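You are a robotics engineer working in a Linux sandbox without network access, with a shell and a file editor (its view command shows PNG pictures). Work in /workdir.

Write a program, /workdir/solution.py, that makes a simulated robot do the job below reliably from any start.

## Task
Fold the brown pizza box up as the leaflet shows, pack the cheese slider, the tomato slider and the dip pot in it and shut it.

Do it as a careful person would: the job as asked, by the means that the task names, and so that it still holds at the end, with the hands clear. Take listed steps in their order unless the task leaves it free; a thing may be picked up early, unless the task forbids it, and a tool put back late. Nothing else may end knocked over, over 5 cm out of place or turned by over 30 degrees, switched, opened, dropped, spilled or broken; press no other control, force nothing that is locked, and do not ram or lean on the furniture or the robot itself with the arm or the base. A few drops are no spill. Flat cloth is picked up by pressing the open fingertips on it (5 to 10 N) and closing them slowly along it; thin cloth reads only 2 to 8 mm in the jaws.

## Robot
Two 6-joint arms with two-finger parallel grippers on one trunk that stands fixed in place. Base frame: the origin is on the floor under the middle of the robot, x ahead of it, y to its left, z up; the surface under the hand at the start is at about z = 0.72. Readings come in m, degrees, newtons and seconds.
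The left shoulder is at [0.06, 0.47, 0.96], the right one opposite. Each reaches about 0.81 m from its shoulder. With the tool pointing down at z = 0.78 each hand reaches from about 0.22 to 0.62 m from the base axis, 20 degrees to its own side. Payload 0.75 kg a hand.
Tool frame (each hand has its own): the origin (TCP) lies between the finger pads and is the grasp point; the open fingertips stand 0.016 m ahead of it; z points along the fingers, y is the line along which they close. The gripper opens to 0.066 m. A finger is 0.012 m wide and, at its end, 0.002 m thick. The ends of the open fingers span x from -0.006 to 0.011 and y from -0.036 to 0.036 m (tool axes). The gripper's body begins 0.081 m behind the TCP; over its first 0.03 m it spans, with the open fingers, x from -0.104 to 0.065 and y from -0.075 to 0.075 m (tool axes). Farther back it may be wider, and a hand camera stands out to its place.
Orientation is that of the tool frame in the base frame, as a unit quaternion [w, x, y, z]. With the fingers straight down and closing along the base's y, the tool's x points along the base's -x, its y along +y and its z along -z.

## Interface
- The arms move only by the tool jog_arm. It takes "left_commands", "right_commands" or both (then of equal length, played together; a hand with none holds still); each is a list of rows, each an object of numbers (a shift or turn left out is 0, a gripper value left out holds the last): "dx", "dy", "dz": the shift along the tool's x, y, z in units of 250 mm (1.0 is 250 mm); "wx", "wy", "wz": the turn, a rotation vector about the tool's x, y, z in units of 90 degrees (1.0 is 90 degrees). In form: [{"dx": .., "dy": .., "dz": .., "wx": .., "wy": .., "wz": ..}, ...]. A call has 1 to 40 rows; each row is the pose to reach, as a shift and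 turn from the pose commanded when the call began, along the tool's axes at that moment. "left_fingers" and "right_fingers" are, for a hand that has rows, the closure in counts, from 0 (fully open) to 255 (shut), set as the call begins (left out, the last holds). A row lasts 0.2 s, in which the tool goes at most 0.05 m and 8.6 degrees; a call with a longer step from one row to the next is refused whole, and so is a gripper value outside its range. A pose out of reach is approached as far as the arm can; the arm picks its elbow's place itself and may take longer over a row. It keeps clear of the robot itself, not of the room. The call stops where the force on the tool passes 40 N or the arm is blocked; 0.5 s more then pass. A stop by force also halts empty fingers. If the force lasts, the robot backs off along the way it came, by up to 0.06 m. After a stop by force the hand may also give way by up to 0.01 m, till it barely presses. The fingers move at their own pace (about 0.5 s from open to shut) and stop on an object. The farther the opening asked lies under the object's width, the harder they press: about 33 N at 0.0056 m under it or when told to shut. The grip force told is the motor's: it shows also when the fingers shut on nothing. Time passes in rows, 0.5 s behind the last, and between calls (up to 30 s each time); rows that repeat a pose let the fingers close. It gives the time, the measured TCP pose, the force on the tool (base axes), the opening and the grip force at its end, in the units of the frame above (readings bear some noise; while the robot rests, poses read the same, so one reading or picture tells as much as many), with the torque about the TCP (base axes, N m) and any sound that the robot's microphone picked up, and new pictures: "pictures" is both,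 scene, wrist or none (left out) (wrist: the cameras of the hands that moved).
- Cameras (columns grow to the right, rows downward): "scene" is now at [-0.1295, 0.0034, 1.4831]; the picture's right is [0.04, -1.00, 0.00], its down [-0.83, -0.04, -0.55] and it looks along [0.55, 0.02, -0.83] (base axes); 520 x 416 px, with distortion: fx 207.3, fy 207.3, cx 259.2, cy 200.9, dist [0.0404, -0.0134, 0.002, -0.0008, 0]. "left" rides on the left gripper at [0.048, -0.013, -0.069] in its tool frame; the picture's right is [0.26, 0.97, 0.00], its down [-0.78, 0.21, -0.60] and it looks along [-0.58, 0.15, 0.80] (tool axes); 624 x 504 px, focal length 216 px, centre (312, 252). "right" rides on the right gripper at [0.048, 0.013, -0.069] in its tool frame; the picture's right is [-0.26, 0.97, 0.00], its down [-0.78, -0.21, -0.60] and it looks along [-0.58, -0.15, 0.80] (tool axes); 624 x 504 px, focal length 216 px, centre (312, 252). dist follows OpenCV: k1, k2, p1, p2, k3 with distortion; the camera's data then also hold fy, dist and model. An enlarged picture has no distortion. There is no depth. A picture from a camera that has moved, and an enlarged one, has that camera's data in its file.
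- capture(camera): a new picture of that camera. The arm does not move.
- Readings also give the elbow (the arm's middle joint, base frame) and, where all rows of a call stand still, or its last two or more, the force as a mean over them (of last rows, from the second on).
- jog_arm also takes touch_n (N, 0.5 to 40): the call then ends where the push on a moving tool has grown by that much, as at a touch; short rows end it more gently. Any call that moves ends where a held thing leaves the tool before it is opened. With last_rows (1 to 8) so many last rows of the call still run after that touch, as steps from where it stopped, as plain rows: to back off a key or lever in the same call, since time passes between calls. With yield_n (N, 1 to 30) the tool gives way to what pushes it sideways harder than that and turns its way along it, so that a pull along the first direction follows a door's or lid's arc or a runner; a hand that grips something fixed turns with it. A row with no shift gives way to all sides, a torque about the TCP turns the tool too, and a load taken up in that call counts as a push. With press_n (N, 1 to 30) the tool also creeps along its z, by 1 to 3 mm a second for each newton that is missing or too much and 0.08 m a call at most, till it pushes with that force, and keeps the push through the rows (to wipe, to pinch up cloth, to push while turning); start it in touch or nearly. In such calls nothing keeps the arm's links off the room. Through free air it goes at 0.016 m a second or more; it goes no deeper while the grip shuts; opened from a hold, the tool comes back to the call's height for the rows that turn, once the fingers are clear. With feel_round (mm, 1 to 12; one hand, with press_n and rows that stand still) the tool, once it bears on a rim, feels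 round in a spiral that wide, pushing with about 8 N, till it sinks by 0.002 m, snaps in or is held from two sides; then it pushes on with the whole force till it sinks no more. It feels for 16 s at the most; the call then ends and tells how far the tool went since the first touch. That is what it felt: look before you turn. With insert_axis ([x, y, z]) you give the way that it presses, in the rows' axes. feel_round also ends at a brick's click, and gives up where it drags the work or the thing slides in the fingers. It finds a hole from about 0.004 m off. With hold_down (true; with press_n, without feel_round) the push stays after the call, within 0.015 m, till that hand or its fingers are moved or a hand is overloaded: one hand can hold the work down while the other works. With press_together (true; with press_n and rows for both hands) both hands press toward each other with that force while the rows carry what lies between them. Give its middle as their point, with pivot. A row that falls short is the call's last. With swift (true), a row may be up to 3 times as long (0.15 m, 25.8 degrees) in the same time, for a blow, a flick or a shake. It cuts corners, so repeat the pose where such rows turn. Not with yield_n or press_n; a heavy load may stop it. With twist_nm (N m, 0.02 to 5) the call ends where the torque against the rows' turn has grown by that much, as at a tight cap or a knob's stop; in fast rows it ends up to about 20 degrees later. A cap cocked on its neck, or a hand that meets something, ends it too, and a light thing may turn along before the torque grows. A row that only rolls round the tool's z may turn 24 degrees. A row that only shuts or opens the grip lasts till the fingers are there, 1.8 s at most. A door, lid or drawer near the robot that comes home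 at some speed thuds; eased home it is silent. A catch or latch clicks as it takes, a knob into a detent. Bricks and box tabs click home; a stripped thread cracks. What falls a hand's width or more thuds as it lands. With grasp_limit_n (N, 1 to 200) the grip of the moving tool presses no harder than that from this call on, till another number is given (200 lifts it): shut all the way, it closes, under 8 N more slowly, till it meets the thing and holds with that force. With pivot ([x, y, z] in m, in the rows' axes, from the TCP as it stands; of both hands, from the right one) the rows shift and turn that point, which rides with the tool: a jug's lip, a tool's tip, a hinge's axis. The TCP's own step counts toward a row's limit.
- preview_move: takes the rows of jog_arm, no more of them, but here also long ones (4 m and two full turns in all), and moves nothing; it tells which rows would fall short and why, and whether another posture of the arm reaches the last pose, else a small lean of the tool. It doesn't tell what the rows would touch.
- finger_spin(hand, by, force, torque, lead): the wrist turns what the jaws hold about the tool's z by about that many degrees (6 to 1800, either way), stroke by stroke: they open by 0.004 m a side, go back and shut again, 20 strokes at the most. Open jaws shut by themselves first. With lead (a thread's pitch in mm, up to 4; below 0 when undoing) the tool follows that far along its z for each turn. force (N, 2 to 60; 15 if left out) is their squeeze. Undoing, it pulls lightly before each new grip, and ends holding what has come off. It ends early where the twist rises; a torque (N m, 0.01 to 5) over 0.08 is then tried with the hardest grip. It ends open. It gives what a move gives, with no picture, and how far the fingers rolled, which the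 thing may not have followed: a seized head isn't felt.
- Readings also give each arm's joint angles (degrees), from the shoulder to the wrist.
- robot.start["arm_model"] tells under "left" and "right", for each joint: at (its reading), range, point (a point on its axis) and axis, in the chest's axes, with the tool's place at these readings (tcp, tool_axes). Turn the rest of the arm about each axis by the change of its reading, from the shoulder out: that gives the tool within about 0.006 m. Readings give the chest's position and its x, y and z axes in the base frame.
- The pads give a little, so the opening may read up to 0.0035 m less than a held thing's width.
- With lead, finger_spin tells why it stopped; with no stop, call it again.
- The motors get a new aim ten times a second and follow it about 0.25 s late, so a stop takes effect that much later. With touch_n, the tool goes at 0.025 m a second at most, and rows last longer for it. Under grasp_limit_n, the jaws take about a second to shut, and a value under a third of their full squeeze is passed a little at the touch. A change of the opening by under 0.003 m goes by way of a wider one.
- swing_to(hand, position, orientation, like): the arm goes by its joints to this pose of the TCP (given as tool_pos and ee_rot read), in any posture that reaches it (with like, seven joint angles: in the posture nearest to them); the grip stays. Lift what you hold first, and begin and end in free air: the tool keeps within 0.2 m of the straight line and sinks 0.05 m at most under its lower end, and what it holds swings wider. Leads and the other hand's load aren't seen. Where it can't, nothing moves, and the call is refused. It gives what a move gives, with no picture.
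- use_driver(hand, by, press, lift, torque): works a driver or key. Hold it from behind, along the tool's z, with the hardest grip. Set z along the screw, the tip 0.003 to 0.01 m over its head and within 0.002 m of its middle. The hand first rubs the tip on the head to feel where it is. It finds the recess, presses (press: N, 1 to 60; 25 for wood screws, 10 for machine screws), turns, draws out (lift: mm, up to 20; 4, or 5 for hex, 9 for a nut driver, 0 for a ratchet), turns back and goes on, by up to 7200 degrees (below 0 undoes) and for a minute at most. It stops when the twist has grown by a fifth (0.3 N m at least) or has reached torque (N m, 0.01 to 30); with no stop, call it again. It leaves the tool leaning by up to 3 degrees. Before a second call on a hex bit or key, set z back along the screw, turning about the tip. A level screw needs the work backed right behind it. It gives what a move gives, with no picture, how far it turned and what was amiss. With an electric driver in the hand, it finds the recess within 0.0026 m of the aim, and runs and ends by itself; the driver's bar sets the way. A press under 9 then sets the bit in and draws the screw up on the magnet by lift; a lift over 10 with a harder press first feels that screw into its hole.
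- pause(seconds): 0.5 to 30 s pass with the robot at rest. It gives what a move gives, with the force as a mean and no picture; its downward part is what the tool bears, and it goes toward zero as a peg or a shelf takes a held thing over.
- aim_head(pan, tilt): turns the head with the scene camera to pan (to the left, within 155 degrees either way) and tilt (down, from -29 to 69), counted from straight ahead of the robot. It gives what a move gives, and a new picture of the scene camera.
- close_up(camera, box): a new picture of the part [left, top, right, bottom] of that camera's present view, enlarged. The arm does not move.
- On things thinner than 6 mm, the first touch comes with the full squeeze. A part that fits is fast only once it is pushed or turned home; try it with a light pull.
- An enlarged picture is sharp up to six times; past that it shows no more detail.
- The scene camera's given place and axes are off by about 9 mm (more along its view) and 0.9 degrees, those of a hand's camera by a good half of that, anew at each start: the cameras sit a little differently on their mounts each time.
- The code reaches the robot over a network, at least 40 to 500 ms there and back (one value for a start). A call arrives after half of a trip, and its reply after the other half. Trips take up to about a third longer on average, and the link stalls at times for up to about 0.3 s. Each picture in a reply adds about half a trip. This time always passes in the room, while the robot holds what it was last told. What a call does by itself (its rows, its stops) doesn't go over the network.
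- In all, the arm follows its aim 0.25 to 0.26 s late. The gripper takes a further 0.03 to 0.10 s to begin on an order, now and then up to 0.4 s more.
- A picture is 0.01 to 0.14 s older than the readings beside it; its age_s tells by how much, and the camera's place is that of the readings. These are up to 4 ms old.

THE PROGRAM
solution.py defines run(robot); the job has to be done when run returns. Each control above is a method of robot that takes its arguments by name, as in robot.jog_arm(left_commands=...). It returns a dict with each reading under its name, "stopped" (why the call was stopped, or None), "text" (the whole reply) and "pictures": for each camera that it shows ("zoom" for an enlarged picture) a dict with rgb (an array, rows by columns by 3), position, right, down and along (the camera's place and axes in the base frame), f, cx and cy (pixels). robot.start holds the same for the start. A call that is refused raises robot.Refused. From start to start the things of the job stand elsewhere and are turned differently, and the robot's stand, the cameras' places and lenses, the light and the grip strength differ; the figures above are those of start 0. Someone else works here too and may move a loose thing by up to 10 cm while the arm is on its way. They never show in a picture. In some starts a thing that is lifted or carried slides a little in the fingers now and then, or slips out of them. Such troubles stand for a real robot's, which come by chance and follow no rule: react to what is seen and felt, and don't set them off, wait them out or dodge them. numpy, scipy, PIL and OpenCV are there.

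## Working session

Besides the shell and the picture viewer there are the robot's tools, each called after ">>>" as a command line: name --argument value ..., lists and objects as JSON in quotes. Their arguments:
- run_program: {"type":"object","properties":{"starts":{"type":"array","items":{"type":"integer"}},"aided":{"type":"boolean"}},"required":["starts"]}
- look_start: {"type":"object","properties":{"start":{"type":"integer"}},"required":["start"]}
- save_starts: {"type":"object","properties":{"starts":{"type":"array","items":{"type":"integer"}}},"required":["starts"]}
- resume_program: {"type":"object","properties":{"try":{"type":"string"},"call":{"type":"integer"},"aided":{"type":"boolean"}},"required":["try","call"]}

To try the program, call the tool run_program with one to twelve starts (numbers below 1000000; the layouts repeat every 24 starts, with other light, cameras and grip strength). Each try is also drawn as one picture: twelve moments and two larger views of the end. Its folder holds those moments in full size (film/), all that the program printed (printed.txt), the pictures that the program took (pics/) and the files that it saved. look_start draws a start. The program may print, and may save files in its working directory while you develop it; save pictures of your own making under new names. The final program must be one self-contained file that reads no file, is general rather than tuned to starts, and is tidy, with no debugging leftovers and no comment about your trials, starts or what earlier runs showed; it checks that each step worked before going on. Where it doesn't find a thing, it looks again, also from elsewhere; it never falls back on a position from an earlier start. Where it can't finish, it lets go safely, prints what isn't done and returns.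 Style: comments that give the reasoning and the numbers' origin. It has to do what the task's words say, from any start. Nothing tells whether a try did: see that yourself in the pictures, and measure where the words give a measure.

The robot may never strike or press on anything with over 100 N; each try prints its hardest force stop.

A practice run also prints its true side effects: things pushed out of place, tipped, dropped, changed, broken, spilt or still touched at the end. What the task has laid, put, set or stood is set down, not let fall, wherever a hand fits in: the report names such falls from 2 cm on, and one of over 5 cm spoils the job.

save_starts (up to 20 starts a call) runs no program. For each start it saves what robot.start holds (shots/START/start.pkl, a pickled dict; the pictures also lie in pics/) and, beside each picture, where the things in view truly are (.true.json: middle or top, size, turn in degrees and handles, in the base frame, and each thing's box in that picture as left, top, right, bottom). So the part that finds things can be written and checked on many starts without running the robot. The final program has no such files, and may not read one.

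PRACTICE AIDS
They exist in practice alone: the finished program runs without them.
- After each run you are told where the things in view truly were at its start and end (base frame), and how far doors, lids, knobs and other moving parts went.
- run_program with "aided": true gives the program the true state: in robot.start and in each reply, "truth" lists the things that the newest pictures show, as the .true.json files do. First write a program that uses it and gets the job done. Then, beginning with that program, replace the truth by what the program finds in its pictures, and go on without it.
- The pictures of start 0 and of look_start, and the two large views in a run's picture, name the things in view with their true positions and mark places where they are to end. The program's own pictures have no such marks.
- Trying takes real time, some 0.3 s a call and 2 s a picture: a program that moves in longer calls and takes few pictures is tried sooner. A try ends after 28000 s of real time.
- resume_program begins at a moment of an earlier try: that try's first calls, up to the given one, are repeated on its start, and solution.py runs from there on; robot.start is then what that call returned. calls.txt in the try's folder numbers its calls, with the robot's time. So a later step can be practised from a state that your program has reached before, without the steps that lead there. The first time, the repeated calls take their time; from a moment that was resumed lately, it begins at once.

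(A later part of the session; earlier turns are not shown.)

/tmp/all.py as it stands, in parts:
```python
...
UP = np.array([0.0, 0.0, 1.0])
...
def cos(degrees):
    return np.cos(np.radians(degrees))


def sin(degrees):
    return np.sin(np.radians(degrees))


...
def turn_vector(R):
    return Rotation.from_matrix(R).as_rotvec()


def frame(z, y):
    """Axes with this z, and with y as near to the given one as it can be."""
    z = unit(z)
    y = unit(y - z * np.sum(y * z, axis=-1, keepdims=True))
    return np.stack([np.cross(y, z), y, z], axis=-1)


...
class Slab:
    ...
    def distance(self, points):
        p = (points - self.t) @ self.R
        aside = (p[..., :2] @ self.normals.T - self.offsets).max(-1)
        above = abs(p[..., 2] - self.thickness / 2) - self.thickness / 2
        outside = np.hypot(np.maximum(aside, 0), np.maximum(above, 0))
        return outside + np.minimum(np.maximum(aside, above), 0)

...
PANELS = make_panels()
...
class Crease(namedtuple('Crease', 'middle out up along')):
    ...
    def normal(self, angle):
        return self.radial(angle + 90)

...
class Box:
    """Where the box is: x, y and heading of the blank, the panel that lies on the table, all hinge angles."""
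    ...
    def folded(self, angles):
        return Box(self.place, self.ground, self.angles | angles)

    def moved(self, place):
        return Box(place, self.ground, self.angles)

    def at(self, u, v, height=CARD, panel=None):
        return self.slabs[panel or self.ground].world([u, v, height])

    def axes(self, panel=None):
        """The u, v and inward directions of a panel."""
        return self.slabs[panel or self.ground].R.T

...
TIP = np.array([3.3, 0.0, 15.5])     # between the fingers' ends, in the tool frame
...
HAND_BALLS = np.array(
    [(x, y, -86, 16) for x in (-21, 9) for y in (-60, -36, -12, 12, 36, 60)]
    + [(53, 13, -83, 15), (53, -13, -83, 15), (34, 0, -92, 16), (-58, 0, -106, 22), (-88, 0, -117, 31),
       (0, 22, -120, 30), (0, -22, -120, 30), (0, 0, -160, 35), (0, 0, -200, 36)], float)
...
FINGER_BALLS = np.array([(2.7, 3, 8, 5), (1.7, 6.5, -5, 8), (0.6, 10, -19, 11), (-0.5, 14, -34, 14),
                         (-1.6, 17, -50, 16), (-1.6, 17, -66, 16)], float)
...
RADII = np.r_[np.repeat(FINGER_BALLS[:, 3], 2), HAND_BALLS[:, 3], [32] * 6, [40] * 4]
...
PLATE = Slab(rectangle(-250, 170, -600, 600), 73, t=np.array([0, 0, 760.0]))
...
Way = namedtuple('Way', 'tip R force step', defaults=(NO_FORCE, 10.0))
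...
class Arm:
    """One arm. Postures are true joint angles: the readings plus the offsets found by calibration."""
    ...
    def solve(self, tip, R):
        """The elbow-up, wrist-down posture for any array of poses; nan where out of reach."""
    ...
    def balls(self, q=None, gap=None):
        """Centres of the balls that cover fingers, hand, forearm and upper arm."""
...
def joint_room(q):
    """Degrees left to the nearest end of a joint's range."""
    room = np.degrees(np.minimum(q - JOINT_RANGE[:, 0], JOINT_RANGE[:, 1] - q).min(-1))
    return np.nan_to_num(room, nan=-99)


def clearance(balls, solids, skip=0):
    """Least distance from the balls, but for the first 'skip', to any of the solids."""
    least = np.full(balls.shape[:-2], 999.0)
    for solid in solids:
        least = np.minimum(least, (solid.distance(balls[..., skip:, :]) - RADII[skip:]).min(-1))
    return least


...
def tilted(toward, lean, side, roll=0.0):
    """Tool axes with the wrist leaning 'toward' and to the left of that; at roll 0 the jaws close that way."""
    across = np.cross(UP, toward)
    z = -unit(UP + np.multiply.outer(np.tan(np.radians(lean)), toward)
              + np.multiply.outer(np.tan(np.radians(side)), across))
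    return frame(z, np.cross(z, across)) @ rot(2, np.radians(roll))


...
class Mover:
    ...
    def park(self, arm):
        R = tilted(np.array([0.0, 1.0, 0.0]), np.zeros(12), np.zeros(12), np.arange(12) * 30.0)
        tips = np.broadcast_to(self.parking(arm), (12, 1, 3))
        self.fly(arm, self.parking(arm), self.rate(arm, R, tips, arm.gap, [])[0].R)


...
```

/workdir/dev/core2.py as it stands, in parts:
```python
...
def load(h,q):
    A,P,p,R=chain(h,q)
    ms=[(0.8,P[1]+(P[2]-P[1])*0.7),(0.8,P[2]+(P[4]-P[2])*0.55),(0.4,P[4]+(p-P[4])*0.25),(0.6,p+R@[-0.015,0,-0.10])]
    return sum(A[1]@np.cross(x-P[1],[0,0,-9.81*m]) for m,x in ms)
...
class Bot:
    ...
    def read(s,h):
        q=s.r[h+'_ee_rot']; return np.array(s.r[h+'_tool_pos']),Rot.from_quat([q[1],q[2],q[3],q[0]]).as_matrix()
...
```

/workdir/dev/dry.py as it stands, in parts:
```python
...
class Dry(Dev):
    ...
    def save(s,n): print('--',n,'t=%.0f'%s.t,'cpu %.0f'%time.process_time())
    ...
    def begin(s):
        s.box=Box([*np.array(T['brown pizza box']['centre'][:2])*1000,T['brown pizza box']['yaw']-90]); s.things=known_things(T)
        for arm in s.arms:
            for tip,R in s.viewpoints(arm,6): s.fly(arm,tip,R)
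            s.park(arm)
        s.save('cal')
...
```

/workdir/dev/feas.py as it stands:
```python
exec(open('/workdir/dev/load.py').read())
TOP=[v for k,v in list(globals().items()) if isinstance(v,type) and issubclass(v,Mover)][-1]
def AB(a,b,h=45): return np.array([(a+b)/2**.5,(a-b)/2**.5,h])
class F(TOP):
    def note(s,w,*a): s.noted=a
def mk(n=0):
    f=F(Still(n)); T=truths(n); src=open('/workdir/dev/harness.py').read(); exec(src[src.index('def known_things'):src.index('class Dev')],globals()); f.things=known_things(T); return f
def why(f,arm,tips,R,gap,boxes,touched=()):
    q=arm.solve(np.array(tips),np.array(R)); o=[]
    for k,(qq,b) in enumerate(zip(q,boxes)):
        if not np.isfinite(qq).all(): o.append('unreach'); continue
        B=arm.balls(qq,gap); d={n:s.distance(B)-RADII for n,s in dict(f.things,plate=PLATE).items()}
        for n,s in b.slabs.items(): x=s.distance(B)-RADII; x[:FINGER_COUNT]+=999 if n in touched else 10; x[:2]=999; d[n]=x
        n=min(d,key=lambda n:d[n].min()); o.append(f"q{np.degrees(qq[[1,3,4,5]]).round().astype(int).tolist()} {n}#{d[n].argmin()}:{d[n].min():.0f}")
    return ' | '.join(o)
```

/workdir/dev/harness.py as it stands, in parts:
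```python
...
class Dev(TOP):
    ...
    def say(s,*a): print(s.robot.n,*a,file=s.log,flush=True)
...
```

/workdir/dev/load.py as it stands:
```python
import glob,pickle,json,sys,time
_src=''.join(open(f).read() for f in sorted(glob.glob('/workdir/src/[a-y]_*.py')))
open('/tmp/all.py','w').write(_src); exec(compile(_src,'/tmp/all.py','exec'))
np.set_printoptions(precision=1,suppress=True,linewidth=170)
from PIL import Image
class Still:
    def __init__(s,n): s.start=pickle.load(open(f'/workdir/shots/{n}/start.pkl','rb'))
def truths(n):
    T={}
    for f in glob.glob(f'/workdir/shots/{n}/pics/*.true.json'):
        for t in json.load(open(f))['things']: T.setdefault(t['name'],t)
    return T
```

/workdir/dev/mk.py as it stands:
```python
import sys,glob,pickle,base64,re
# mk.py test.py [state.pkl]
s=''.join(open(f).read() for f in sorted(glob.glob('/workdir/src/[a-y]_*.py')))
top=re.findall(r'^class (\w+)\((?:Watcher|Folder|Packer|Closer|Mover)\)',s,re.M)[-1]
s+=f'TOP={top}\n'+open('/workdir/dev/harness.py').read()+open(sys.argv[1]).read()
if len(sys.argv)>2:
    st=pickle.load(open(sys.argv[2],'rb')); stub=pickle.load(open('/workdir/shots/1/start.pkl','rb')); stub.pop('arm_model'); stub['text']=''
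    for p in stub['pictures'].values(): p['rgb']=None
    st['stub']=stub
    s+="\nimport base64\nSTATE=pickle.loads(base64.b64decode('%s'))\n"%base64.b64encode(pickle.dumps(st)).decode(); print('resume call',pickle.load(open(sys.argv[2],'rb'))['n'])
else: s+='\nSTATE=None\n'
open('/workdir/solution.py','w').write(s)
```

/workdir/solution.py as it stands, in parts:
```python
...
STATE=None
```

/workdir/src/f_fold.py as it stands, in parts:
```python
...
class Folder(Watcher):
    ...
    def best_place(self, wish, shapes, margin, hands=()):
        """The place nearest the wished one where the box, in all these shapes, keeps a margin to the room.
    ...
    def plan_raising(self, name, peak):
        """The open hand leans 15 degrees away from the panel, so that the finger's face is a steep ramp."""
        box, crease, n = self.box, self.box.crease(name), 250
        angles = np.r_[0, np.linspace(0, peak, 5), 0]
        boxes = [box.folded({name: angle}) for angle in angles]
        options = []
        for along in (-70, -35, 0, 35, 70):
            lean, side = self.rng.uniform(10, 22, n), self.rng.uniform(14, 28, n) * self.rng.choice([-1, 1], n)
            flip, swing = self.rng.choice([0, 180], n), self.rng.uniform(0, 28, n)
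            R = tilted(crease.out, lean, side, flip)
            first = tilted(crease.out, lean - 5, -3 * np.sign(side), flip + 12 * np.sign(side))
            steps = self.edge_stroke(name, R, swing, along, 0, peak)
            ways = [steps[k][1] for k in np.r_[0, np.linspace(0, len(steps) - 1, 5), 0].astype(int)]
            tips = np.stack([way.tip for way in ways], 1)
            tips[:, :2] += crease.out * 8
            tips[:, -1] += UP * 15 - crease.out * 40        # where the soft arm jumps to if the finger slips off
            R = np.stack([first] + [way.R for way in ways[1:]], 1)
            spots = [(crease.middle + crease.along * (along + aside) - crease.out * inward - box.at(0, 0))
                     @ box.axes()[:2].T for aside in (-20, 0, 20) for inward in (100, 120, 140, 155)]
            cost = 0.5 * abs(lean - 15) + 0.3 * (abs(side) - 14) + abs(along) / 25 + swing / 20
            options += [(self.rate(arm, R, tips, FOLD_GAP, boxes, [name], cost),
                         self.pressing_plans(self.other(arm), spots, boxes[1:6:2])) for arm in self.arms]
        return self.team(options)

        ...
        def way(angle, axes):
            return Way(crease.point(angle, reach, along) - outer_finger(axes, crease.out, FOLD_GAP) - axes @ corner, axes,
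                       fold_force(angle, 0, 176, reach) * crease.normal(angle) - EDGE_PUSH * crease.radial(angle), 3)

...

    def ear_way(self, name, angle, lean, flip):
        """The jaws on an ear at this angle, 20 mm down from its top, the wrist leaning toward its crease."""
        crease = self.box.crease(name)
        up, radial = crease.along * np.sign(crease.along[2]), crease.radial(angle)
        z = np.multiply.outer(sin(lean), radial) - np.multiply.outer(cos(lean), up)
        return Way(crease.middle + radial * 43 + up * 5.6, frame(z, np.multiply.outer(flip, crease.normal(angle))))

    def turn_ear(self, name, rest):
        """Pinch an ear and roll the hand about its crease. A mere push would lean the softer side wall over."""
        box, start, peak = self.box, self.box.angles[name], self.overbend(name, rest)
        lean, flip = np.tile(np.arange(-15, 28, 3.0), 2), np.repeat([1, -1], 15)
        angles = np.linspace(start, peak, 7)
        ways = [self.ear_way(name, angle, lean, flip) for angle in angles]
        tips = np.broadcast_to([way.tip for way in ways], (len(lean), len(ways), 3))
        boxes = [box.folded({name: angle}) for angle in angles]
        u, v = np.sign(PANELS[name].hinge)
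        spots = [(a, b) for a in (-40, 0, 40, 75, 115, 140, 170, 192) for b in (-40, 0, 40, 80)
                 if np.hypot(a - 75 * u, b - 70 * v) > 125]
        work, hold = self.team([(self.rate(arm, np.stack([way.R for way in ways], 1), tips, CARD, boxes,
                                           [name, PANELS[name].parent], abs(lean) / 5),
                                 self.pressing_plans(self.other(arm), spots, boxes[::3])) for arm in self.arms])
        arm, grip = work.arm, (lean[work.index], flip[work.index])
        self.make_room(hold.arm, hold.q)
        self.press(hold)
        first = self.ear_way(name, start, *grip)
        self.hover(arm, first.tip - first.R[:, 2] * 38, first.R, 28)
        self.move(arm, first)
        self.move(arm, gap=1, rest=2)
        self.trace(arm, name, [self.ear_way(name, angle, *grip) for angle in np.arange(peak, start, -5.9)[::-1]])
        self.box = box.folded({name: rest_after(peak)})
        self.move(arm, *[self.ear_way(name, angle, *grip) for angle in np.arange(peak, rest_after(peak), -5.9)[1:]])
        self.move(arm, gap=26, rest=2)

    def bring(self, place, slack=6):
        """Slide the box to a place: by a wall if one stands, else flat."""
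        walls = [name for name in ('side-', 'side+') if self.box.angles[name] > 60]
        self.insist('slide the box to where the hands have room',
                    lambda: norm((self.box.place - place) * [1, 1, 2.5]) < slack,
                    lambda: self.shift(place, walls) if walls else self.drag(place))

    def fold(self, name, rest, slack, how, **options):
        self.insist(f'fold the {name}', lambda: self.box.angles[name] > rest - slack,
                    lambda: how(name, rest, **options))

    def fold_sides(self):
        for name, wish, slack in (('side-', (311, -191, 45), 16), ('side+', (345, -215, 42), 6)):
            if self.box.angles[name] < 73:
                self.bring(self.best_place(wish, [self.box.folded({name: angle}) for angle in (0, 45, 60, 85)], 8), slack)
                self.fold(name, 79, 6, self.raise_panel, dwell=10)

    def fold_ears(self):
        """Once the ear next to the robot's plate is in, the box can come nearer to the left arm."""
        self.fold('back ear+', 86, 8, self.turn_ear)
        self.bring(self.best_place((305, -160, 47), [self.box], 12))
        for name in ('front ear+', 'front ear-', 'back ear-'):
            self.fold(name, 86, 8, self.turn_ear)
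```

```bash
cd /workdir; python3 - <<'E'
s=open('src/f_fold.py').read()
i=s.index("    def ear_way("); j=s.index("    def turn_ear(")
s=s[:i]+'''    def ear_way(self, name, angle, lean, flip):
        """The jaws on an ear at this angle, 20 mm down from its top, the wrist leaning toward its crease.

        They cross its top edge 39 mm from the crease, which leaves the inner finger room up to 152 degrees,
        and hold the side wall at 87 degrees, so that the ear's lower edge clears the card under it.
        """
        crease = self.box.folded({PANELS[name].parent: 87}).crease(name)
        up, radial = crease.along * np.sign(crease.along[2]), crease.radial(angle)
        z = np.multiply.outer(sin(lean), radial) - np.multiply.outer(cos(lean), up)
        return Way(crease.middle + radial * 39 + up * 25.6 + z * 20,
                   frame(z, np.multiply.outer(flip, crease.normal(angle))))

'''+s[j:]
s=s.replace("tips = np.broadcast_to([way.tip for way in ways], (len(lean), len(ways), 3))","tips = np.stack([way.tip for way in ways], 1)")
s=s.replace("first.R, 28)","first.R, 22)").replace("gap=26, rest=2)","gap=22, rest=2)")
s=s.replace("        self.fold('back ear+', 86, 8, self.turn_ear)\n","        self.bring(self.best_place((378, -205, 46), [self.box], 6))\n        self.fold('back ear+', 86, 8, self.turn_ear)\n")
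open('src/f_fold.py','w').write(s)
E
cat > /tmp/p.py <<'E'
exec(open('/workdir/dev/feas.py').read())
ab=lambda p:np.r_[(p[0]+p[1])/2**.5,(p[0]-p[1])/2**.5,p[2]].round()
for n in (1,11,20,7,9,18):
    f=mk(n); f.box=Box((311,-191,45),angles={'side+':82,'side-':82}); out=f'{n:2d}'
    for e in ('back ear+','front ear+', 'front ear-', 'back ear-'):
        if e[-1]=='+':
            p=f.best_place((378,-205,46),[f.box],6) if e[0]=='b' else f.best_place((305,-160,47),[f.box],12); f.box=f.box.moved(p); out+=f' {p.round()}'
        f.make_room=lambda *a:1/0
        try: f.turn_ear(e,86)
        except ZeroDivisionError: out+=f' | {f.noted[0]:.0f}{f.noted[1].arm.name[0]} {f.noted[1].score:.0f} {f.noted[2].score:.0f} {(f.box.axes()@(f.noted[2].tips[0]-f.box.at(0,0)))[:2].round()} lean {-15+3*(f.noted[1].index%15)}'
        except Miss: out+=' | none'
        f.box=f.box.folded({e:86})
    print(out)
E
python3 /tmp/p.py
```

```text
 1 [ 376. -222.   49.] | 48r -6 24 [170.  80.] lean 3 [ 319. -178.   51.] | 87l 27 30 [-40. -40.] lean 12 | 86r 26 30 [192.  80.] lean 18 | 90r 31 30 [170.  80.] lean 0
11 [ 369. -215.   45.] | 50r -6 26 [192.  80.] lean 0 [ 321. -194.   45.] | 85l 24 31 [-40. -40.] lean 12 | 87r 27 29 [170.  80.] lean 0 | 89r 31 29 [170.  80.] lean 0
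20 [ 364. -220.   45.] | 47r -6 24 [170.  80.] lean 0 [ 319. -187.   45.] | 86l 25 30 [-40. -40.] lean 12 | 87r 28 29 [170.  80.] lean 0 | 90r 31 29 [170.  80.] lean 0
 7 [ 378. -205.   46.] | 49r -5 24 [170.  80.] lean 9 [ 319. -163.   47.] | 88l 27 31 [-40. -40.] lean 15 | 88r 29 29 [192.  80.] lean 0 | 91r 31 30 [170.  80.] lean 0
 9 [ 364. -204.   50.] | 46r -6 22 [170.  40.] lean 0 [ 319. -176.   46.] | 87l 27 30 [-40. -40.] lean 12 | 87r 28 29 [192.  80.] lean -3 | 91r 31 30 [170.  80.] lean 0
18 [ 378. -205.   46.] | 52r -5 27 [192.  80.] lean 9 [ 319. -159.   47.] | 89l 28 30 [-40. -40.] lean 12 | 88r 29 29 [192.  80.] lean -3 | 91r 31 30 [170.  80.] lean 0
```

```bash
cd /workdir; sed -i 's/20 mm down from its top, the wrist leaning toward its crease/15 mm down from its top, the wrist leaning toward its crease/; s/up \* 25.6 + z \* 20,/up * 25.6 + z * 15,/; s/first.R\[:, 2\] \* 38/first.R[:, 2] * 32/' src/f_fold.py; python3 /tmp/p.py | cut -c1-70; cat > dev/t1.py <<'E'
def test(d):
    if not STATE: d.begin()
    d.fine=8
    d.fold_sides(); d.save('sides')
    d.fine=9
    d.fold_ears(); d.save('ears')
E
python3 dev/mk.py dev/t1.py; python3 dev/dry.py 20 | cut -c1-150 | tail -8; python3 dev/mk.py dev/t1.py runs/030_start1/state_sides.pkl; N=2 python3 dev/crash.py
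```

```text
 1 [ 376. -222.   49.] | 68r 14 24 [170.  80.] lean 3 [ 319. -178.   5
11 [ 369. -215.   45.] | 70r 14 26 [192.  80.] lean 0 [ 321. -194.   4
20 [ 364. -220.   45.] | 60r 7 24 [170.  80.] lean 3 [ 319. -187.   45
 7 [ 378. -205.   46.] | 69r 14 24 [170.  80.] lean 6 [ 319. -163.   4
 9 [ 364. -204.   50.] | 62r 10 22 [170.  40.] lean 3 [ 319. -176.   4
18 [ 378. -205.   46.] | 71r 14 27 [192.  80.] lean 6 [ 319. -159.   4
team 62 apart 111: r 6 at [-128.   99.] z [0.05, -0.08] q [ 59.  15. 135.  -4.  34.  17.] | l 26 at [170.  80.] z [-0.4, -0.39] q [-48.  57.  66. -39.
   CLOSE room 5 arms 86 ['right'] hover turn_ear
   CLOSE room 5 arms 115 ['right'] hover turn_ear
   CLOSE room 1 arms 111 ['right'] turn_ear <lambda>
team 79 apart 30: l 20 at [131.  99.] z [-0.22, -0.18] q [ -65.   60.   48.   16.   75. -115.] | r 29 at [-40.  -0.] z [0.03, 0.12] q [ 43.  27. 123. 
team 86 apart 37: r 27 at [127. -99.] z [0.0, 0.05] q [ 35.  47.  72.   3.  62. -12.] | l 29 at [192.  80.] z [-0.3, -0.22] q [-47.  53.  71. -25.  45
team 89 apart 147: r 31 at [-127.  -99.] z [0.0, 0.05] q [ 25.  14. 137.   6.  30. -24.] | l 29 at [170.  80.] z [-0.27, -0.2] q [-51.  54.  68. -21. 
-- ears t=345 cpu 7
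resume call 128
195 END t=153
```

>>> resume_program --try "030_start1" --call 128 --aided true

```text
start 1: the program ran to its end; ended at 534 s after 102 calls; force stops 0; side effects: none; picture: runs/031_start1/film.png
truly, at the start (base frame, m): brown pizza box middle [0.288, -0.219, 0.721], turned 149.0 degrees; cheese slider middle [0.539, 0.097, 0.745], turned 143.0 degrees; brown pizza box inside top [0.287, -0.221, 0.723], turned 149.0 degrees; tomato slider middle [0.487, 0.027, 0.745], turned -177.0 degrees; dip pot middle [0.592, 0.168, 0.738], turned 143.0 degrees; brown pizza box front wall middle [0.35, -0.118, 0.721], turned to -0.0 degrees (shut 90.0, open 0.0); brown pizza box left front ear middle [0.455, -0.184, 0.721], turned to -0.0 degrees (shut 90.0, open 0.0); brown pizza box left side middle [0.394, -0.284, 0.721], turned to 0.0 degrees (shut 90.0, open 0.0); brown pizza box wall top middle [0.366, -0.091, 0.721], turned to -0.0 degrees (shut 90.0, open 0.0); brown pizza box inner wall middle [0.382, -0.065, 0.721], turned to -0.0 degrees (shut 90.0, open 0.0); brown pizza box right front ear middle [0.243, -0.055, 0.721], turned to -0.0 degrees (shut 90.0, open 0.0); order tray middle [0.539, 0.097, 0.724], turned 143.0 degrees; brown pizza box back wall middle [0.226, -0.321, 0.721], turned to -0.0 degrees (shut 90.0, open 0.0); brown pizza box right side middle [0.182, -0.155, 0.721], turned to 0.0 degrees (shut 90.0, open 0.0); brown pizza box left back ear middle [0.333, -0.384, 0.721], turned to 0.0 degrees (shut 90.0, open 0.0); pizza box leaflet middle [0.407, -0.51, 0.853], turned -131.0 degrees
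truly, at the end (base frame, m): brown pizza box middle [0.373, -0.213, 0.722], turned 134.0 degrees; cheese slider middle [0.543, 0.101, 0.745], turned 143.0 degrees; brown pizza box inside top [0.372, -0.214, 0.723], turned 134.0 degrees; tomato slider middle [0.49, 0.031, 0.745], turned -177.0 degrees; brown pizza box right front ear middle [0.388, -0.059, 0.749], turned to -0.6 degrees (shut 90.0, open 0.0); brown pizza box right back ear middle [0.219, -0.222, 0.749], turned to -0.6 degrees (shut 90.0, open 0.0); brown pizza box right side middle [0.303, -0.141, 0.749], turned to 82.1 degrees (shut 90.0, open 0.0); brown pizza box inner wall middle [0.503, -0.087, 0.721], turned to 0.1 degrees (shut 90.0, open 0.0); brown pizza box back wall middle [0.288, -0.296, 0.721], turned to 0.0 degrees (shut 90.0, open 0.0); brown pizza box wall top middle [0.481, -0.108, 0.722], turned to -0.1 degrees (shut 90.0, open 0.0); brown pizza box front wall middle [0.459, -0.129, 0.722], turned to 0.0 degrees (shut 90.0, open 0.0); order tray middle [0.543, 0.102, 0.724], turned 143.0 degrees; brown pizza box left back ear middle [0.359, -0.366, 0.749], turned to -0.3 degrees (shut 90.0, open 0.0); brown pizza box right lid wing middle [0.124, -0.296, 0.722], turned to 0.0 degrees (shut 90.0, open 0.0); brown pizza box lid middle [0.206, -0.375, 0.721], turned to -0.0 degrees (shut 90.0, open 0.0); brown pizza box left side middle [0.443, -0.284, 0.749], turned to 82.4 degrees (shut 90.0, open 0.0)
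truly, parts that move: brown pizza box front wall turns from 90 (shut) to 0 (open) degrees: -0 at the start, -0.1 to 1.1 on the way, 0 at the end; brown pizza box left front ear turns from 90 (shut) to 0 (open) degrees: -0 at the start, -0.4 to -0 on the way, -0.3 at the end; brown pizza box left side turns from 90 (shut) to 0 (open) degrees: 0 at the start, 0 to 83.3 on the way, 82.4 at the end; brown pizza box wall top turns from 90 (shut) to 0 (open) degrees: -0 at the start, -0.2 to 0.2 on the way, -0.1 at the end; brown pizza box inner wall turns from 90 (shut) to 0 (open) degrees: -0 at the start, -0 to 0.3 on the way, 0.1 at the end; brown pizza box right front ear turns from 90 (shut) to 0 (open) degrees: -0 at the start, -8.3 to 0.5 on the way, -0.6 at the end; brown pizza box back wall turns from 90 (shut) to 0 (open) degrees: -0 at the start, -0.4 to 0.1 on the way, 0 at the end; brown pizza box right side turns from 90 (shut) to 0 (open) degrees: 0 at the start, 0 to 138.8 on the way, 82.1 at the end
```

```bash
cd /workdir; cat $(ls -d runs/*|tail -1)/log.txt | cut -c1-190
```

```text
128 STATE sides t=0
139    T look [ 375.  -207.2   43.9]  BE+=-1 FE+=-1 FW=1 S+=82 S-=83
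149    T look [ 374.8 -206.3   44.4]  BE+=-1 FE+=-1 FW=1 S+=82 S-=82
149 team 59 apart 51: r 14 at [-128.   99.] z [0.05, -0.08] q [ 59.  17. 130.  -4.  36.  18.] | l 15 at [192.  80.] z [0.3, -0.63] q [-60.  56.  76.  69.  28.  -8.]
156 | right hand out of reach, approached as far as the arm can: row 2 (row 2: the arm would meet the robot's body; short by 0.009 m and 0.0 degrees)
157   start r tip [-127.9  100.4   62.4] err [ 0.1  1.5 22.3] ff [0. 0. 0.] F [-0.1  0.4  0.9] gap 0.0 grip 25.3
158   back ear+=-0.6 r tip [-115.3   73.    64.9] err [-1.   4.5 23.1] ff [0. 0. 0.] F [-1.2  0.2  0.7] gap 0.0 grip 25.8
159   back ear+=-0.6 r tip [-80.8  64.3  64.9] err [-1.   4.6 22.7] ff [0. 0. 0.] F [-3.6  0.   1. ] gap 0.0 grip 25.2
160   back ear+=-0.6 r tip [-56.3  82.4  62.9] err [-2.3  4.1 21.7] ff [0. 0. 0.] F [-4.1 -1.2  0.8] gap 0.0 grip 26.1
166    T look [ 374.8 -206.1   44.5]  BE+=-1 FE+=-1 S+=82 S-=82
166 team 65 apart 130: r 13 at [-128.   99.] z [0.05, -0.08] q [ 59.  17. 130.  -4.  36.  18.] | l 22 at [170.  80.] z [-0.18, -0.47] q [-50.  55.  70. -19.  27. -62.]
172 | right hand out of reach, approached as far as the arm can: row 2 (row 2: the arm would meet the robot's body; short by 0.005 m and 0.0 degrees)
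173   start r tip [-126.7  100.4   61.4] err [ 1.3  1.5 21.3] ff [0. 0. 0.] F [1.8 0.4 2.2] gap 0.0 grip 26.1
174   back ear+=-0.6 r tip [-115.    70.4   63.1] err [-0.7  1.9 21.4] ff [0. 0. 0.] F [-4.5 -0.2  1.4] gap 0.0 grip 25.6
175   back ear+=-0.6 r tip [-80.2  60.7  63.8] err [-0.4  1.  21.6] ff [0. 0. 0.] F [-3.7 -0.4  0.4] gap 0.0 grip 26.2
176   back ear+=-0.6 r tip [-55.   79.8  62.1] err [-1.   1.5 20.9] ff [0. 0. 0.] F [-2.7 -1.2  0.5] gap 0.0 grip 25.4
182    T look [ 374.8 -205.8   44.5]  BE+=-1 FE+=-1 S+=82
182 team 63 apart 95: r 13 at [-128.   99.] z [0.05, -0.08] q [ 59.  17. 130.  -4.  36.  18.] | l 21 at [170.  80.] z [-0.17, -0.31] q [-50.  60.  57. -12.  45. 123.]
188 | right hand out of reach, approached as far as the arm can: row 2 (row 2: the arm would meet the robot's body; short by 0.004 m and 0.0 degrees)
189   start r tip [-126.2   99.3   59.6] err [ 1.7  0.3 19.5] ff [0. 0. 0.] F [-0.1  0.6  1.4] gap 0.0 grip 25.6
190   back ear+=-0.6 r tip [-113.6   70.1   62.6] err [ 0.7  1.6 20.8] ff [0. 0. 0.] F [-2.   0.1  1.6] gap 0.0 grip 25.8
191   back ear+=-0.6 r tip [-80.   60.3  63.2] err [-0.1  0.6 21. ] ff [0. 0. 0.] F [-3.7  0.7  1.2] gap 0.0 grip 25.8
192   back ear+=-0.6 r tip [-52.8  78.2  62. ] err [ 1.1 -0.1 20.8] ff [0. 0. 0.] F [-2.6 -1.5  1.2] gap 0.0 grip 25.4
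198    T look [ 374.8 -205.8   44.5]  BE+=-1 FE+=-1 S+=82 S-=82
198 team 65 apart 114: r 13 at [-128.   99.] z [0.05, -0.08] q [ 59.  17. 130.  -4.  36.  18.] | l 22 at [170.  80.] z [-0.04, -0.38] q [-53.  58.  62.   1.  38. -93.]
204 | right hand out of reach, approached as far as the arm can: row 2 (row 2: the arm would meet the robot's body; short by 0.005 m and 0.0 degrees)
205   start r tip [-128.4   99.8   61.9] err [-0.4  0.9 21.7] ff [0. 0. 0.] F [0.3 0.3 1.9] gap 0.0 grip 25.7
206   back ear+=-0.6 r tip [-114.    70.4   62.8] err [ 0.3  1.9 21.1] ff [0. 0. 0.] F [-1.8  0.4  1. ] gap 0.0 grip 26.0
207   back ear+=-0.6 r tip [-80.   60.2  62.7] err [-0.2  0.5 20.5] ff [0. 0. 0.] F [-4.1  0.2  0.6] gap 0.0 grip 25.3
208   back ear+=-0.6 r tip [-54.2  78.3  62.1] err [-0.2  0.  20.9] ff [0. 0. 0.] F [-4.4 -0.3  1.6] gap 0.0 grip 26.0
214    T look [ 374.8 -205.9   44.6]  BE+=-1 FE+=-1 S+=82
214 team 59 apart 49: r 13 at [-128.   99.] z [0.05, -0.08] q [ 59.  17. 130.  -4.  36.  18.] | l 16 at [192.  80.] z [0.2, -0.31] q [-56.  62.  52.  19.  52.  58.]
220 | right hand out of reach, approached as far as the arm can: row 2 (row 2: the arm would meet the robot's body; short by 0.005 m and 0.0 degrees)
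221   start r tip [-128.    98.9   59.8] err [ 0.  -0.  19.7] ff [0. 0. 0.] F [-0.7 -0.1  2.1] gap 0.0 grip 25.3
222   back ear+=-0.6 r tip [-114.    70.    62.9] err [ 0.3  1.5 21.1] ff [0. 0. 0.] F [-3.4 -0.3  1.3] gap 0.0 grip 25.9
223   back ear+=-0.6 r tip [-79.9  60.   62.9] err [-0.1  0.3 20.7] ff [0. 0. 0.] F [-4.5 -0.5  0.6] gap 0.0 grip 26.1
224   back ear+=-0.6 r tip [-54.3  79.   61.8] err [-0.4  0.7 20.6] ff [0. 0. 0.] F [-4. -1.  1.] gap 0.0 grip 25.9
230    T look [ 374.8 -206.5   44.4]  BE+=-1 FE+=-1 S+=82
230 Traceback (most recent call last):
  File "solution.py", line 1312, in run
    try: test(d)
         ~~~~^^^
  File "solution.py", line 1321, in test
    d.fold_ears(); d.save('ears')
    ~~~~~~~~~~~^^
  File "solution.py", line 1206, in fold_ears
    self.fold('back ear+', 86, 8, self.turn_ear)
    ~~~~~~~~~^^^^^^^^^^^^^^^^^^^^^^^^^^^^^^^^^^^
  File "solution.py", line 1194, in fold
    self.insist(f'fold the {name}', lambda: self.box.angles[name] > rest - slack,
    ~~~~~~~~~~~^^^^^^^^^^^^^^^^^^^^^^^^^^^^^^^^^^^^^^^^^^^^^^^^^^^^^^^^^^^^^^^^^^
                lambda: how(name, rest, **options))
                ^^^^^^^^^^^^^^^^^^^^^^^^^^^^^^^^^^^
  File "solution.py", line 919, in insist
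    raise GiveUp(f'could not {what}')
<run_path>.GiveUp: could not fold the back ear+

230 END t=532
```

```bash
cd /workdir; cat > dev/t3.py <<'E'
def test(d):
    arm=d.right; d.park(d.left); d.park(arm); out=[]; rng=np.random.default_rng(1); p0,R0=arm.sent
    def row(tip,R): return dict(zip(('dx','dy','dz','wx','wy','wz'),np.r_[(tip-R@TIP-p0)@R0/250,turn_vector(R0.T@R)/(np.pi/2)].tolist()))
    while len(out)<200:
        t=0 if len(out)<70 else 30
        R=tilted(np.array([1.,0,0]),rng.uniform(-t,t)*1.,rng.uniform(-t,t)*1.,rng.uniform(-180,180)); x,y=rng.uniform(175,290),rng.uniform(-260,-120)
        tips=np.c_[np.full(39,x),np.full(39,y),np.linspace(880,728,39)]; q=arm.solve(tips,R)
        if joint_room(q).min()<0 or abs(q[:,5]-arm.q[5]).max()>2.8: continue
        c=clearance(arm.balls(q,66),[PLATE])
        if c[-1]>25 or c[0]<35: continue
        r=d.robot.preview_move(right_commands=[row(t,R) for t in tips]); out.append((tips,R,r['text']))
        if len(out)<4: d.say(r['text'][:700])
    pickle.dump((out,arm.gap),open('prev.pkl','wb'))
E
python3 dev/mk.py dev/t3.py runs/030_start1/state_sides.pkl
```

```text
resume call 128
```

>>> resume_program --try "030_start1" --call 128

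```text
start 1: the program ran to its end; ended at 414 s after 202 calls; force stops 0; side effects: none; picture: runs/032_start1/film.png
truly, at the start (base frame, m): brown pizza box middle [0.288, -0.219, 0.721], turned 149.0 degrees; cheese slider middle [0.539, 0.097, 0.745], turned 143.0 degrees; brown pizza box inside top [0.287, -0.221, 0.723], turned 149.0 degrees; tomato slider middle [0.487, 0.027, 0.745], turned -177.0 degrees; dip pot middle [0.592, 0.168, 0.738], turned 143.0 degrees; brown pizza box front wall middle [0.35, -0.118, 0.721], turned to -0.0 degrees (shut 90.0, open 0.0); brown pizza box left front ear middle [0.455, -0.184, 0.721], turned to -0.0 degrees (shut 90.0, open 0.0); brown pizza box left side middle [0.394, -0.284, 0.721], turned to 0.0 degrees (shut 90.0, open 0.0); brown pizza box wall top middle [0.366, -0.091, 0.721], turned to -0.0 degrees (shut 90.0, open 0.0); brown pizza box inner wall middle [0.382, -0.065, 0.721], turned to -0.0 degrees (shut 90.0, open 0.0); brown pizza box right front ear middle [0.243, -0.055, 0.721], turned to -0.0 degrees (shut 90.0, open 0.0); order tray middle [0.539, 0.097, 0.724], turned 143.0 degrees; brown pizza box back wall middle [0.226, -0.321, 0.721], turned to -0.0 degrees (shut 90.0, open 0.0); brown pizza box right side middle [0.182, -0.155, 0.721], turned to 0.0 degrees (shut 90.0, open 0.0); brown pizza box left back ear middle [0.333, -0.384, 0.721], turned to 0.0 degrees (shut 90.0, open 0.0); pizza box leaflet middle [0.407, -0.51, 0.853], turned -131.0 degrees
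truly, at the end (base frame, m): brown pizza box middle [0.362, -0.218, 0.721], turned 132.0 degrees; cheese slider middle [0.539, 0.097, 0.745], turned 143.0 degrees; brown pizza box inside top [0.361, -0.219, 0.723], turned 132.0 degrees; tomato slider middle [0.487, 0.027, 0.745], turned -177.0 degrees; dip pot middle [0.592, 0.168, 0.738], turned 143.0 degrees; pizza box leaflet middle [0.407, -0.51, 0.853], turned -131.0 degrees; brown pizza box left back ear middle [0.342, -0.371, 0.749], turned to -0.3 degrees (shut 90.0, open 0.0); brown pizza box left side middle [0.429, -0.293, 0.749], turned to 82.6 degrees (shut 90.0, open 0.0); brown pizza box back wall middle [0.274, -0.298, 0.722], turned to 0.0 degrees (shut 90.0, open 0.0); brown pizza box right back ear middle [0.208, -0.222, 0.749], turned to -0.6 degrees (shut 90.0, open 0.0); brown pizza box left lid wing middle [0.262, -0.461, 0.722], turned to 0.0 degrees (shut 90.0, open 0.0); brown pizza box lid middle [0.189, -0.374, 0.722], turned to -0.0 degrees (shut 90.0, open 0.0); brown pizza box right side middle [0.295, -0.144, 0.749], turned to 82.3 degrees (shut 90.0, open 0.0); brown pizza box right lid wing middle [0.11, -0.292, 0.722], turned to 0.0 degrees (shut 90.0, open 0.0); brown pizza box lid flap middle [0.108, -0.447, 0.722], turned to 0.0 degrees (shut 90.0, open 0.0); brown pizza box left front ear middle [0.517, -0.214, 0.749], turned to -0.3 degrees (shut 90.0, open 0.0)
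truly, parts that move: brown pizza box front wall turns from 90 (shut) to 0 (open) degrees: -0 at the start, -0 to 0.1 on the way, 0.1 at the end; brown pizza box left front ear turns from 90 (shut) to 0 (open) degrees: -0 at the start, -0.3 to -0 on the way, -0.3 at the end; brown pizza box left side turns from 90 (shut) to 0 (open) degrees: 0 at the start, 0 to 82.6 on the way, 82.6 at the end; brown pizza box wall top turns from 90 (shut) to 0 (open) degrees: -0 at the start, -0.1 to -0 on the way, -0.1 at the end; brown pizza box inner wall turns from 90 (shut) to 0 (open) degrees: -0 at the start, -0 to 0.1 on the way, 0.1 at the end; brown pizza box right front ear turns from 90 (shut) to 0 (open) degrees: -0 at the start, -0.6 to -0 on the way, -0.6 at the end; brown pizza box back wall turns from 90 (shut) to 0 (open) degrees: -0 at the start, -0 to -0 on the way, 0 at the end; brown pizza box right side turns from 90 (shut) to 0 (open) degrees: 0 at the start, 0 to 82.3 on the way, 82.3 at the end
```

```bash
cd /workdir; cat $(ls -d runs/*|tail -1)/log.txt | cut -c1-700
```

```text
131 right hand would fall short: row 36, 37, 38, 39 (row 36: the arm would meet the robot's body; short by 0.004 m and 0.0 degrees; no clear posture reaches the last pose from here; it does with the tool turned by [-8.0, 13.0, 0.0] degrees about the base axes)
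132 right hand would fall short: row 27, 28, 29, 30, 31, 32, 33, 34, 35, 36, 37, 38, 39 (row 27: the arm would meet the robot's body; short by 0.004 m and 0.0 degrees; no clear posture reaches the last pose from here; it does with the tool turned by [-17.0, 25.0, 0.0] degrees about the base axes)
133 right hand would fall short: row 28, 29, 30, 31, 32, 33, 34, 35, 36, 37, 38, 39 (row 28: the arm would meet the robot's body; short by 0.003 m and 0.0 degrees; no clear posture reaches the last pose from here; it does with the tool turned by [-17.0, 25.0, 0.0] degrees about the base axes)
330 END t=304
```

```bash
cd /workdir; cat > /tmp/p.py <<'E'
exec(open('/workdir/dev/load.py').read())
import re
out,gap=pickle.load(open('runs/032_start1/prev.pkl','rb')); a=Arm('right'); print(gap); D=[]
for tips,R,t in out:
    m=re.search(r"\(row (\d+): ([^;]*); short by ([\d.]+)",t)
    k=int(m.group(1))-1 if m else 38
    if m and 'body' not in m.group(2): print(t[:150]); continue
    tip=tips[k]+UP*(float(m.group(3))*1000 if m else 0); q=a.solve(tip,R); b=a.balls(q,gap); d=PLATE.distance(b)-RADII; i=d.argmin()
    D.append((bool(m),i,d[i],b[i][0],b[i][2],tip,R))
for hit in(True,False):
    print('hit',hit)
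    for i in sorted(set(x[1] for x in D if x[0]==hit)):
        X=[x for x in D if x[0]==hit and x[1]==i]; print(i,(np.r_[np.repeat(FINGER_BALLS,2,0),HAND_BALLS][i] if i<34 else ''),' '.join(f"{x[2]:.0f}({x[3]:.0f},{x[4]:.0f})" for x in sorted(X,key=lambda x:x[3])[::max(1,len(X)//9)]))
pickle.dump(D,open('/tmp/D.pkl','wb'))
E
python3 /tmp/p.py
```

```text
0
right hand would fall short: row 1, 2, 3, 4, 5, 6, 7, 8, 9, 10, 11, 12, 13, 14, 15, 16, 17, 18, 19, 20, 21, 22, 23, 24, 25, 26, 27, 28, 29, 30, 31, 32
right hand would fall short: row 1, 2, 3, 4, 5, 6, 7, 8, 9, 10, 11, 12, 13, 14, 15, 16, 17, 18, 19, 20, 21, 22, 23, 24, 25, 26, 27, 28, 29, 30, 31, 32
right hand would fall short: row 1, 2, 3, 4, 5, 6, 7, 8, 9, 10, 11, 12, 13, 14, 15, 16, 17, 18, 19, 20, 21, 22, 23, 24, 25, 26, 27, 28, 29, 30, 31, 32
right hand would fall short: row 1, 2, 3, 4, 5, 6, 7, 8, 9, 10, 11, 12, 13, 14, 15, 16, 17, 18, 19, 20, 21, 22, 23, 24, 25, 26, 27, 28, 29, 30, 31, 32
right hand would fall short: row 1, 2, 3, 4, 5, 6, 7, 8, 9, 10, 11, 12, 13, 14, 15, 16, 17, 18, 19, 20, 21, 22, 23, 24, 25, 26, 27, 28, 29, 30, 31, 32
right hand would fall short: row 1, 2, 3, 4, 5, 6, 7, 8, 9, 10, 11, 12, 13, 14, 15, 16, 17, 18, 19, 20, 21, 22, 23, 24, 25, 26, 27, 28, 29, 30, 31, 32
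right hand would fall short: row 1, 2, 3, 4, 5, 6, 7, 8, 9, 10, 11, 12, 13, 14, 15, 16, 17, 18, 19, 20, 21, 22, 23, 24, 25, 26, 27, 28, 29, 30, 31, 32
right hand would fall short: row 1, 2, 3, 4, 5, 6, 7, 8, 9, 10, 11, 12, 13, 14, 15, 16, 17, 18, 19, 20, 21, 22, 23, 24, 25, 26, 27, 28, 29, 30, 31, 32
right hand would fall short: row 1, 2, 3, 4, 5, 6, 7, 8, 9, 10, 11, 12, 13, 14, 15, 16, 17, 18, 19, 20, 21, 22, 23, 24, 25, 26, 27, 28, 29, 30, 31, 32
right hand would fall short: row 1, 2, 3, 4, 5, 6, 7, 8, 9, 10, 11, 12, 13, 14, 15, 16, 17, 18, 19, 20, 21, 22, 23, 24, 25, 26, 27, 28, 29, 30, 31, 32
right hand would fall short: row 1, 2, 3, 4, 5, 6, 7, 8, 9, 10, 11, 12, 13, 14, 15, 16, 17, 18, 19, 20, 21, 22, 23, 24, 25, 26, 27, 28, 29, 30, 31, 32
right hand would fall short: row 1, 2, 3, 4, 5, 6, 7, 8, 9, 10, 11, 12, 13, 14, 15, 16, 17, 18, 19, 20, 21, 22, 23, 24, 25, 26, 27, 28, 29, 30, 31, 32
right hand would fall short: row 1, 2, 3, 4, 5, 6, 7, 8, 9, 10, 11, 12, 13, 14, 15, 16, 17, 18, 19, 20, 21, 22, 23, 24, 25, 26, 27, 28, 29, 30, 31, 32
right hand would fall short: row 1, 2, 3, 4, 5, 6, 7, 8, 9, 10, 11, 12, 13, 14, 15, 16, 17, 18, 19, 20, 21, 22, 23, 24, 25, 26, 27, 28, 29, 30, 31, 32
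right hand would fall short: row 1, 2, 3, 4, 5, 6, 7, 8, 9, 10, 11, 12, 13, 14, 15, 16, 17, 18, 19, 20, 21, 22, 23, 24, 25, 26, 27, 28, 29, 30, 31, 32
right hand would fall short: row 1, 2, 3, 4, 5, 6, 7, 8, 9, 10, 11, 12, 13, 14, 15, 16, 17, 18, 19, 20, 21, 22, 23, 24, 25, 26, 27, 28, 29, 30, 31, 32
right hand would fall short: row 1, 2, 3, 4, 5, 6, 7, 8, 9, 10, 11, 12, 13, 14, 15, 16, 17, 18, 19, 20, 21, 22, 23, 24, 25, 26, 27, 28, 29, 30, 31, 32
hit True
0 [2.7 3.  8.  5. ] 4(172,841) -3(172,832) -2(172,836) -0(173,836) 4(179,833)
1 [2.7 3.  8.  5. ] 2(174,838) 4(176,839) 2(177,834) 4(178,838) 4(179,836)
2 [ 1.7  6.5 -5.   8. ] -5(173,833) -2(176,832) -1(177,832) 2(177,840) 4(177,842) 2(179,836) 3(181,834)
3 [ 1.7  6.5 -5.   8. ] 1(176,840)
4 [  0.6  10.  -19.   11. ] 3(175,846) 1(175,844) 3(181,842) 1(181,837) 3(183,838) 4(184,837) 4(185,837) 5(186,832)
6 [ -0.5  14.  -34.   14. ] 1(176,847) 3(178,848) -1(179,842) -0(184,834) 2(186,835) 5(187,841) 5(188,838) 7(189,840) 7(191,832) 8(192,832)
7 [ -0.5  14.  -34.   14. ] -3(176,842) 5(185,845) 5(189,830)
8 [ -1.6  17.  -50.   16. ] 4(188,843) 2(188,828) 7(193,839) 9(195,834) 11(196,840)
9 [ -1.6  17.  -50.   16. ] 8(191,844) 6(191,838) 10(193,844) 11(195,841)
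12 [-21. -60. -86.  16.] -2(141,846) -2(148,847) -3(151,846) -2(153,848) -2(157,847) -2(163,847) -4(164,845) -2(168,847)
13 [-21. -36. -86.  16.] -2(172,847) -3(182,839)
17 [-21.  60. -86.  16.] -3(144,846) 2(152,851) -1(154,848) -2(161,847) -3(171,846) 0(172,849) -2(178,845) 0(179,846) -2(182,840)
18 [  9. -60. -86.  16.] -1(167,848) -4(167,846) -3(175,845) -2(177,845) -2(179,844) -2(180,843) 2(181,847) 3(185,846) 3(186,844)
23 [  9.  60. -86.  16.] 2(147,851) 2(150,851) -2(162,847) -2(166,846) -2(167,847) -0(167,849) -1(167,848) -1(179,845) -2(179,844)
24 [ 53.  13. -83.  15.] 9(125,857) -3(149,845) -3(153,845) 0(161,848) 2(162,850) -2(164,846) -2(169,846) -6(177,838) -6(179,834)
25 [ 53. -13. -83.  15.] -4(145,844) -19(166,829) -4(172,844) -5(178,838)
28 [ -88.    0. -117.   31.] -0(113,864) -1(123,863) -5(128,859) -4(130,860) -5(146,859) -2(146,862) -4(153,860) -2(156,862) -4(157,860) -1(169,863) -4(176,859) -4(184,856) -2(195,848)
hit False
12 [-21. -60. -86.  16.] 8(192,843) 9(195,835) 14(200,830) 16(202,830) 24(210,832)
17 [-21.  60. -86.  16.] -3(183,831) 2(188,830) 4(190,830) 5(191,830) 10(196,829) 12(198,830) 15(201,830) 16(202,824) 20(206,830) 23(209,830)
18 [  9. -60. -86.  16.] -2(181,842) 5(191,816) 10(196,830) 11(197,830) 16(202,830) 21(207,830)
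23 [  9.  60. -86.  16.] -1(180,844) 4(185,846) 3(189,834) 5(191,830) 6(192,827) 14(200,836) 19(204,840) 20(206,836) 22(208,830) 22(208,822)
24 [ 53.  13. -83.  15.] -8(177,836) 0(185,827) 2(187,827) 2(187,821) 3(188,827) 5(190,824) 8(193,787) 17(202,827) 18(203,821)
25 [ 53. -13. -83.  15.] -3(182,793) 1(186,815) 4(189,816) 6(190,836) 17(202,812) 19(203,838) 21(206,832)
27 [ -58.    0. -106.   22.] -5(155,850) -5(175,850) -1(179,852)
28 [ -88.    0. -117.   31.] -4(156,860) -3(164,861) -4(166,860) -2(180,860) 2(188,860) -2(191,853) 2(203,835) 12(203,861) 14(206,861) 5(206,824) 15(207,860) 15(209,857) 17(218,829)
```

```bash
cd /workdir; cat > /tmp/p.py <<'E'
exec(open('/workdir/dev/load.py').read())
from scipy.optimize import least_squares
D=[x for x in pickle.load(open('/tmp/D.pkl','rb')) if x[0] and 2<=x[1]<12]
# knuckle as pairs of balls
def balls(p):
    B=[(0.6,10,-19,11),(-0.5,14,-34,14),(p[0],p[1],p[2],12),(p[3],p[1],p[2],12)]
    return np.array([(x,s*y,z,r) for x,y,z,r in B for s in(1,-1)]+[(1.7,s*6.5,-5,8) for s in(1,-1)])
def res(p):
    B=balls(p); return [ (PLATE.distance((B[:,:3]-TIP)@R.T+tip)-B[:,3]).min() for *_,tip,R in D]
r=least_squares(res,[8,20,-50,-10]); print(r.x,np.round(sorted(r.fun),0))
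E
python3 /tmp/p.py
```

```text
[ 11.7  17.5 -43.1 -13.8] [-5. -3. -2. -2. -1. -1. -1. -1. -1. -1. -1. -1. -0. -0. -0.  0.  1.  1.  1.  1.  1.  1.  1.  1.  2.  2.  2.  3.  3.  3.  3.  3.  3.  4.  4.  4.  5.  5.]
```

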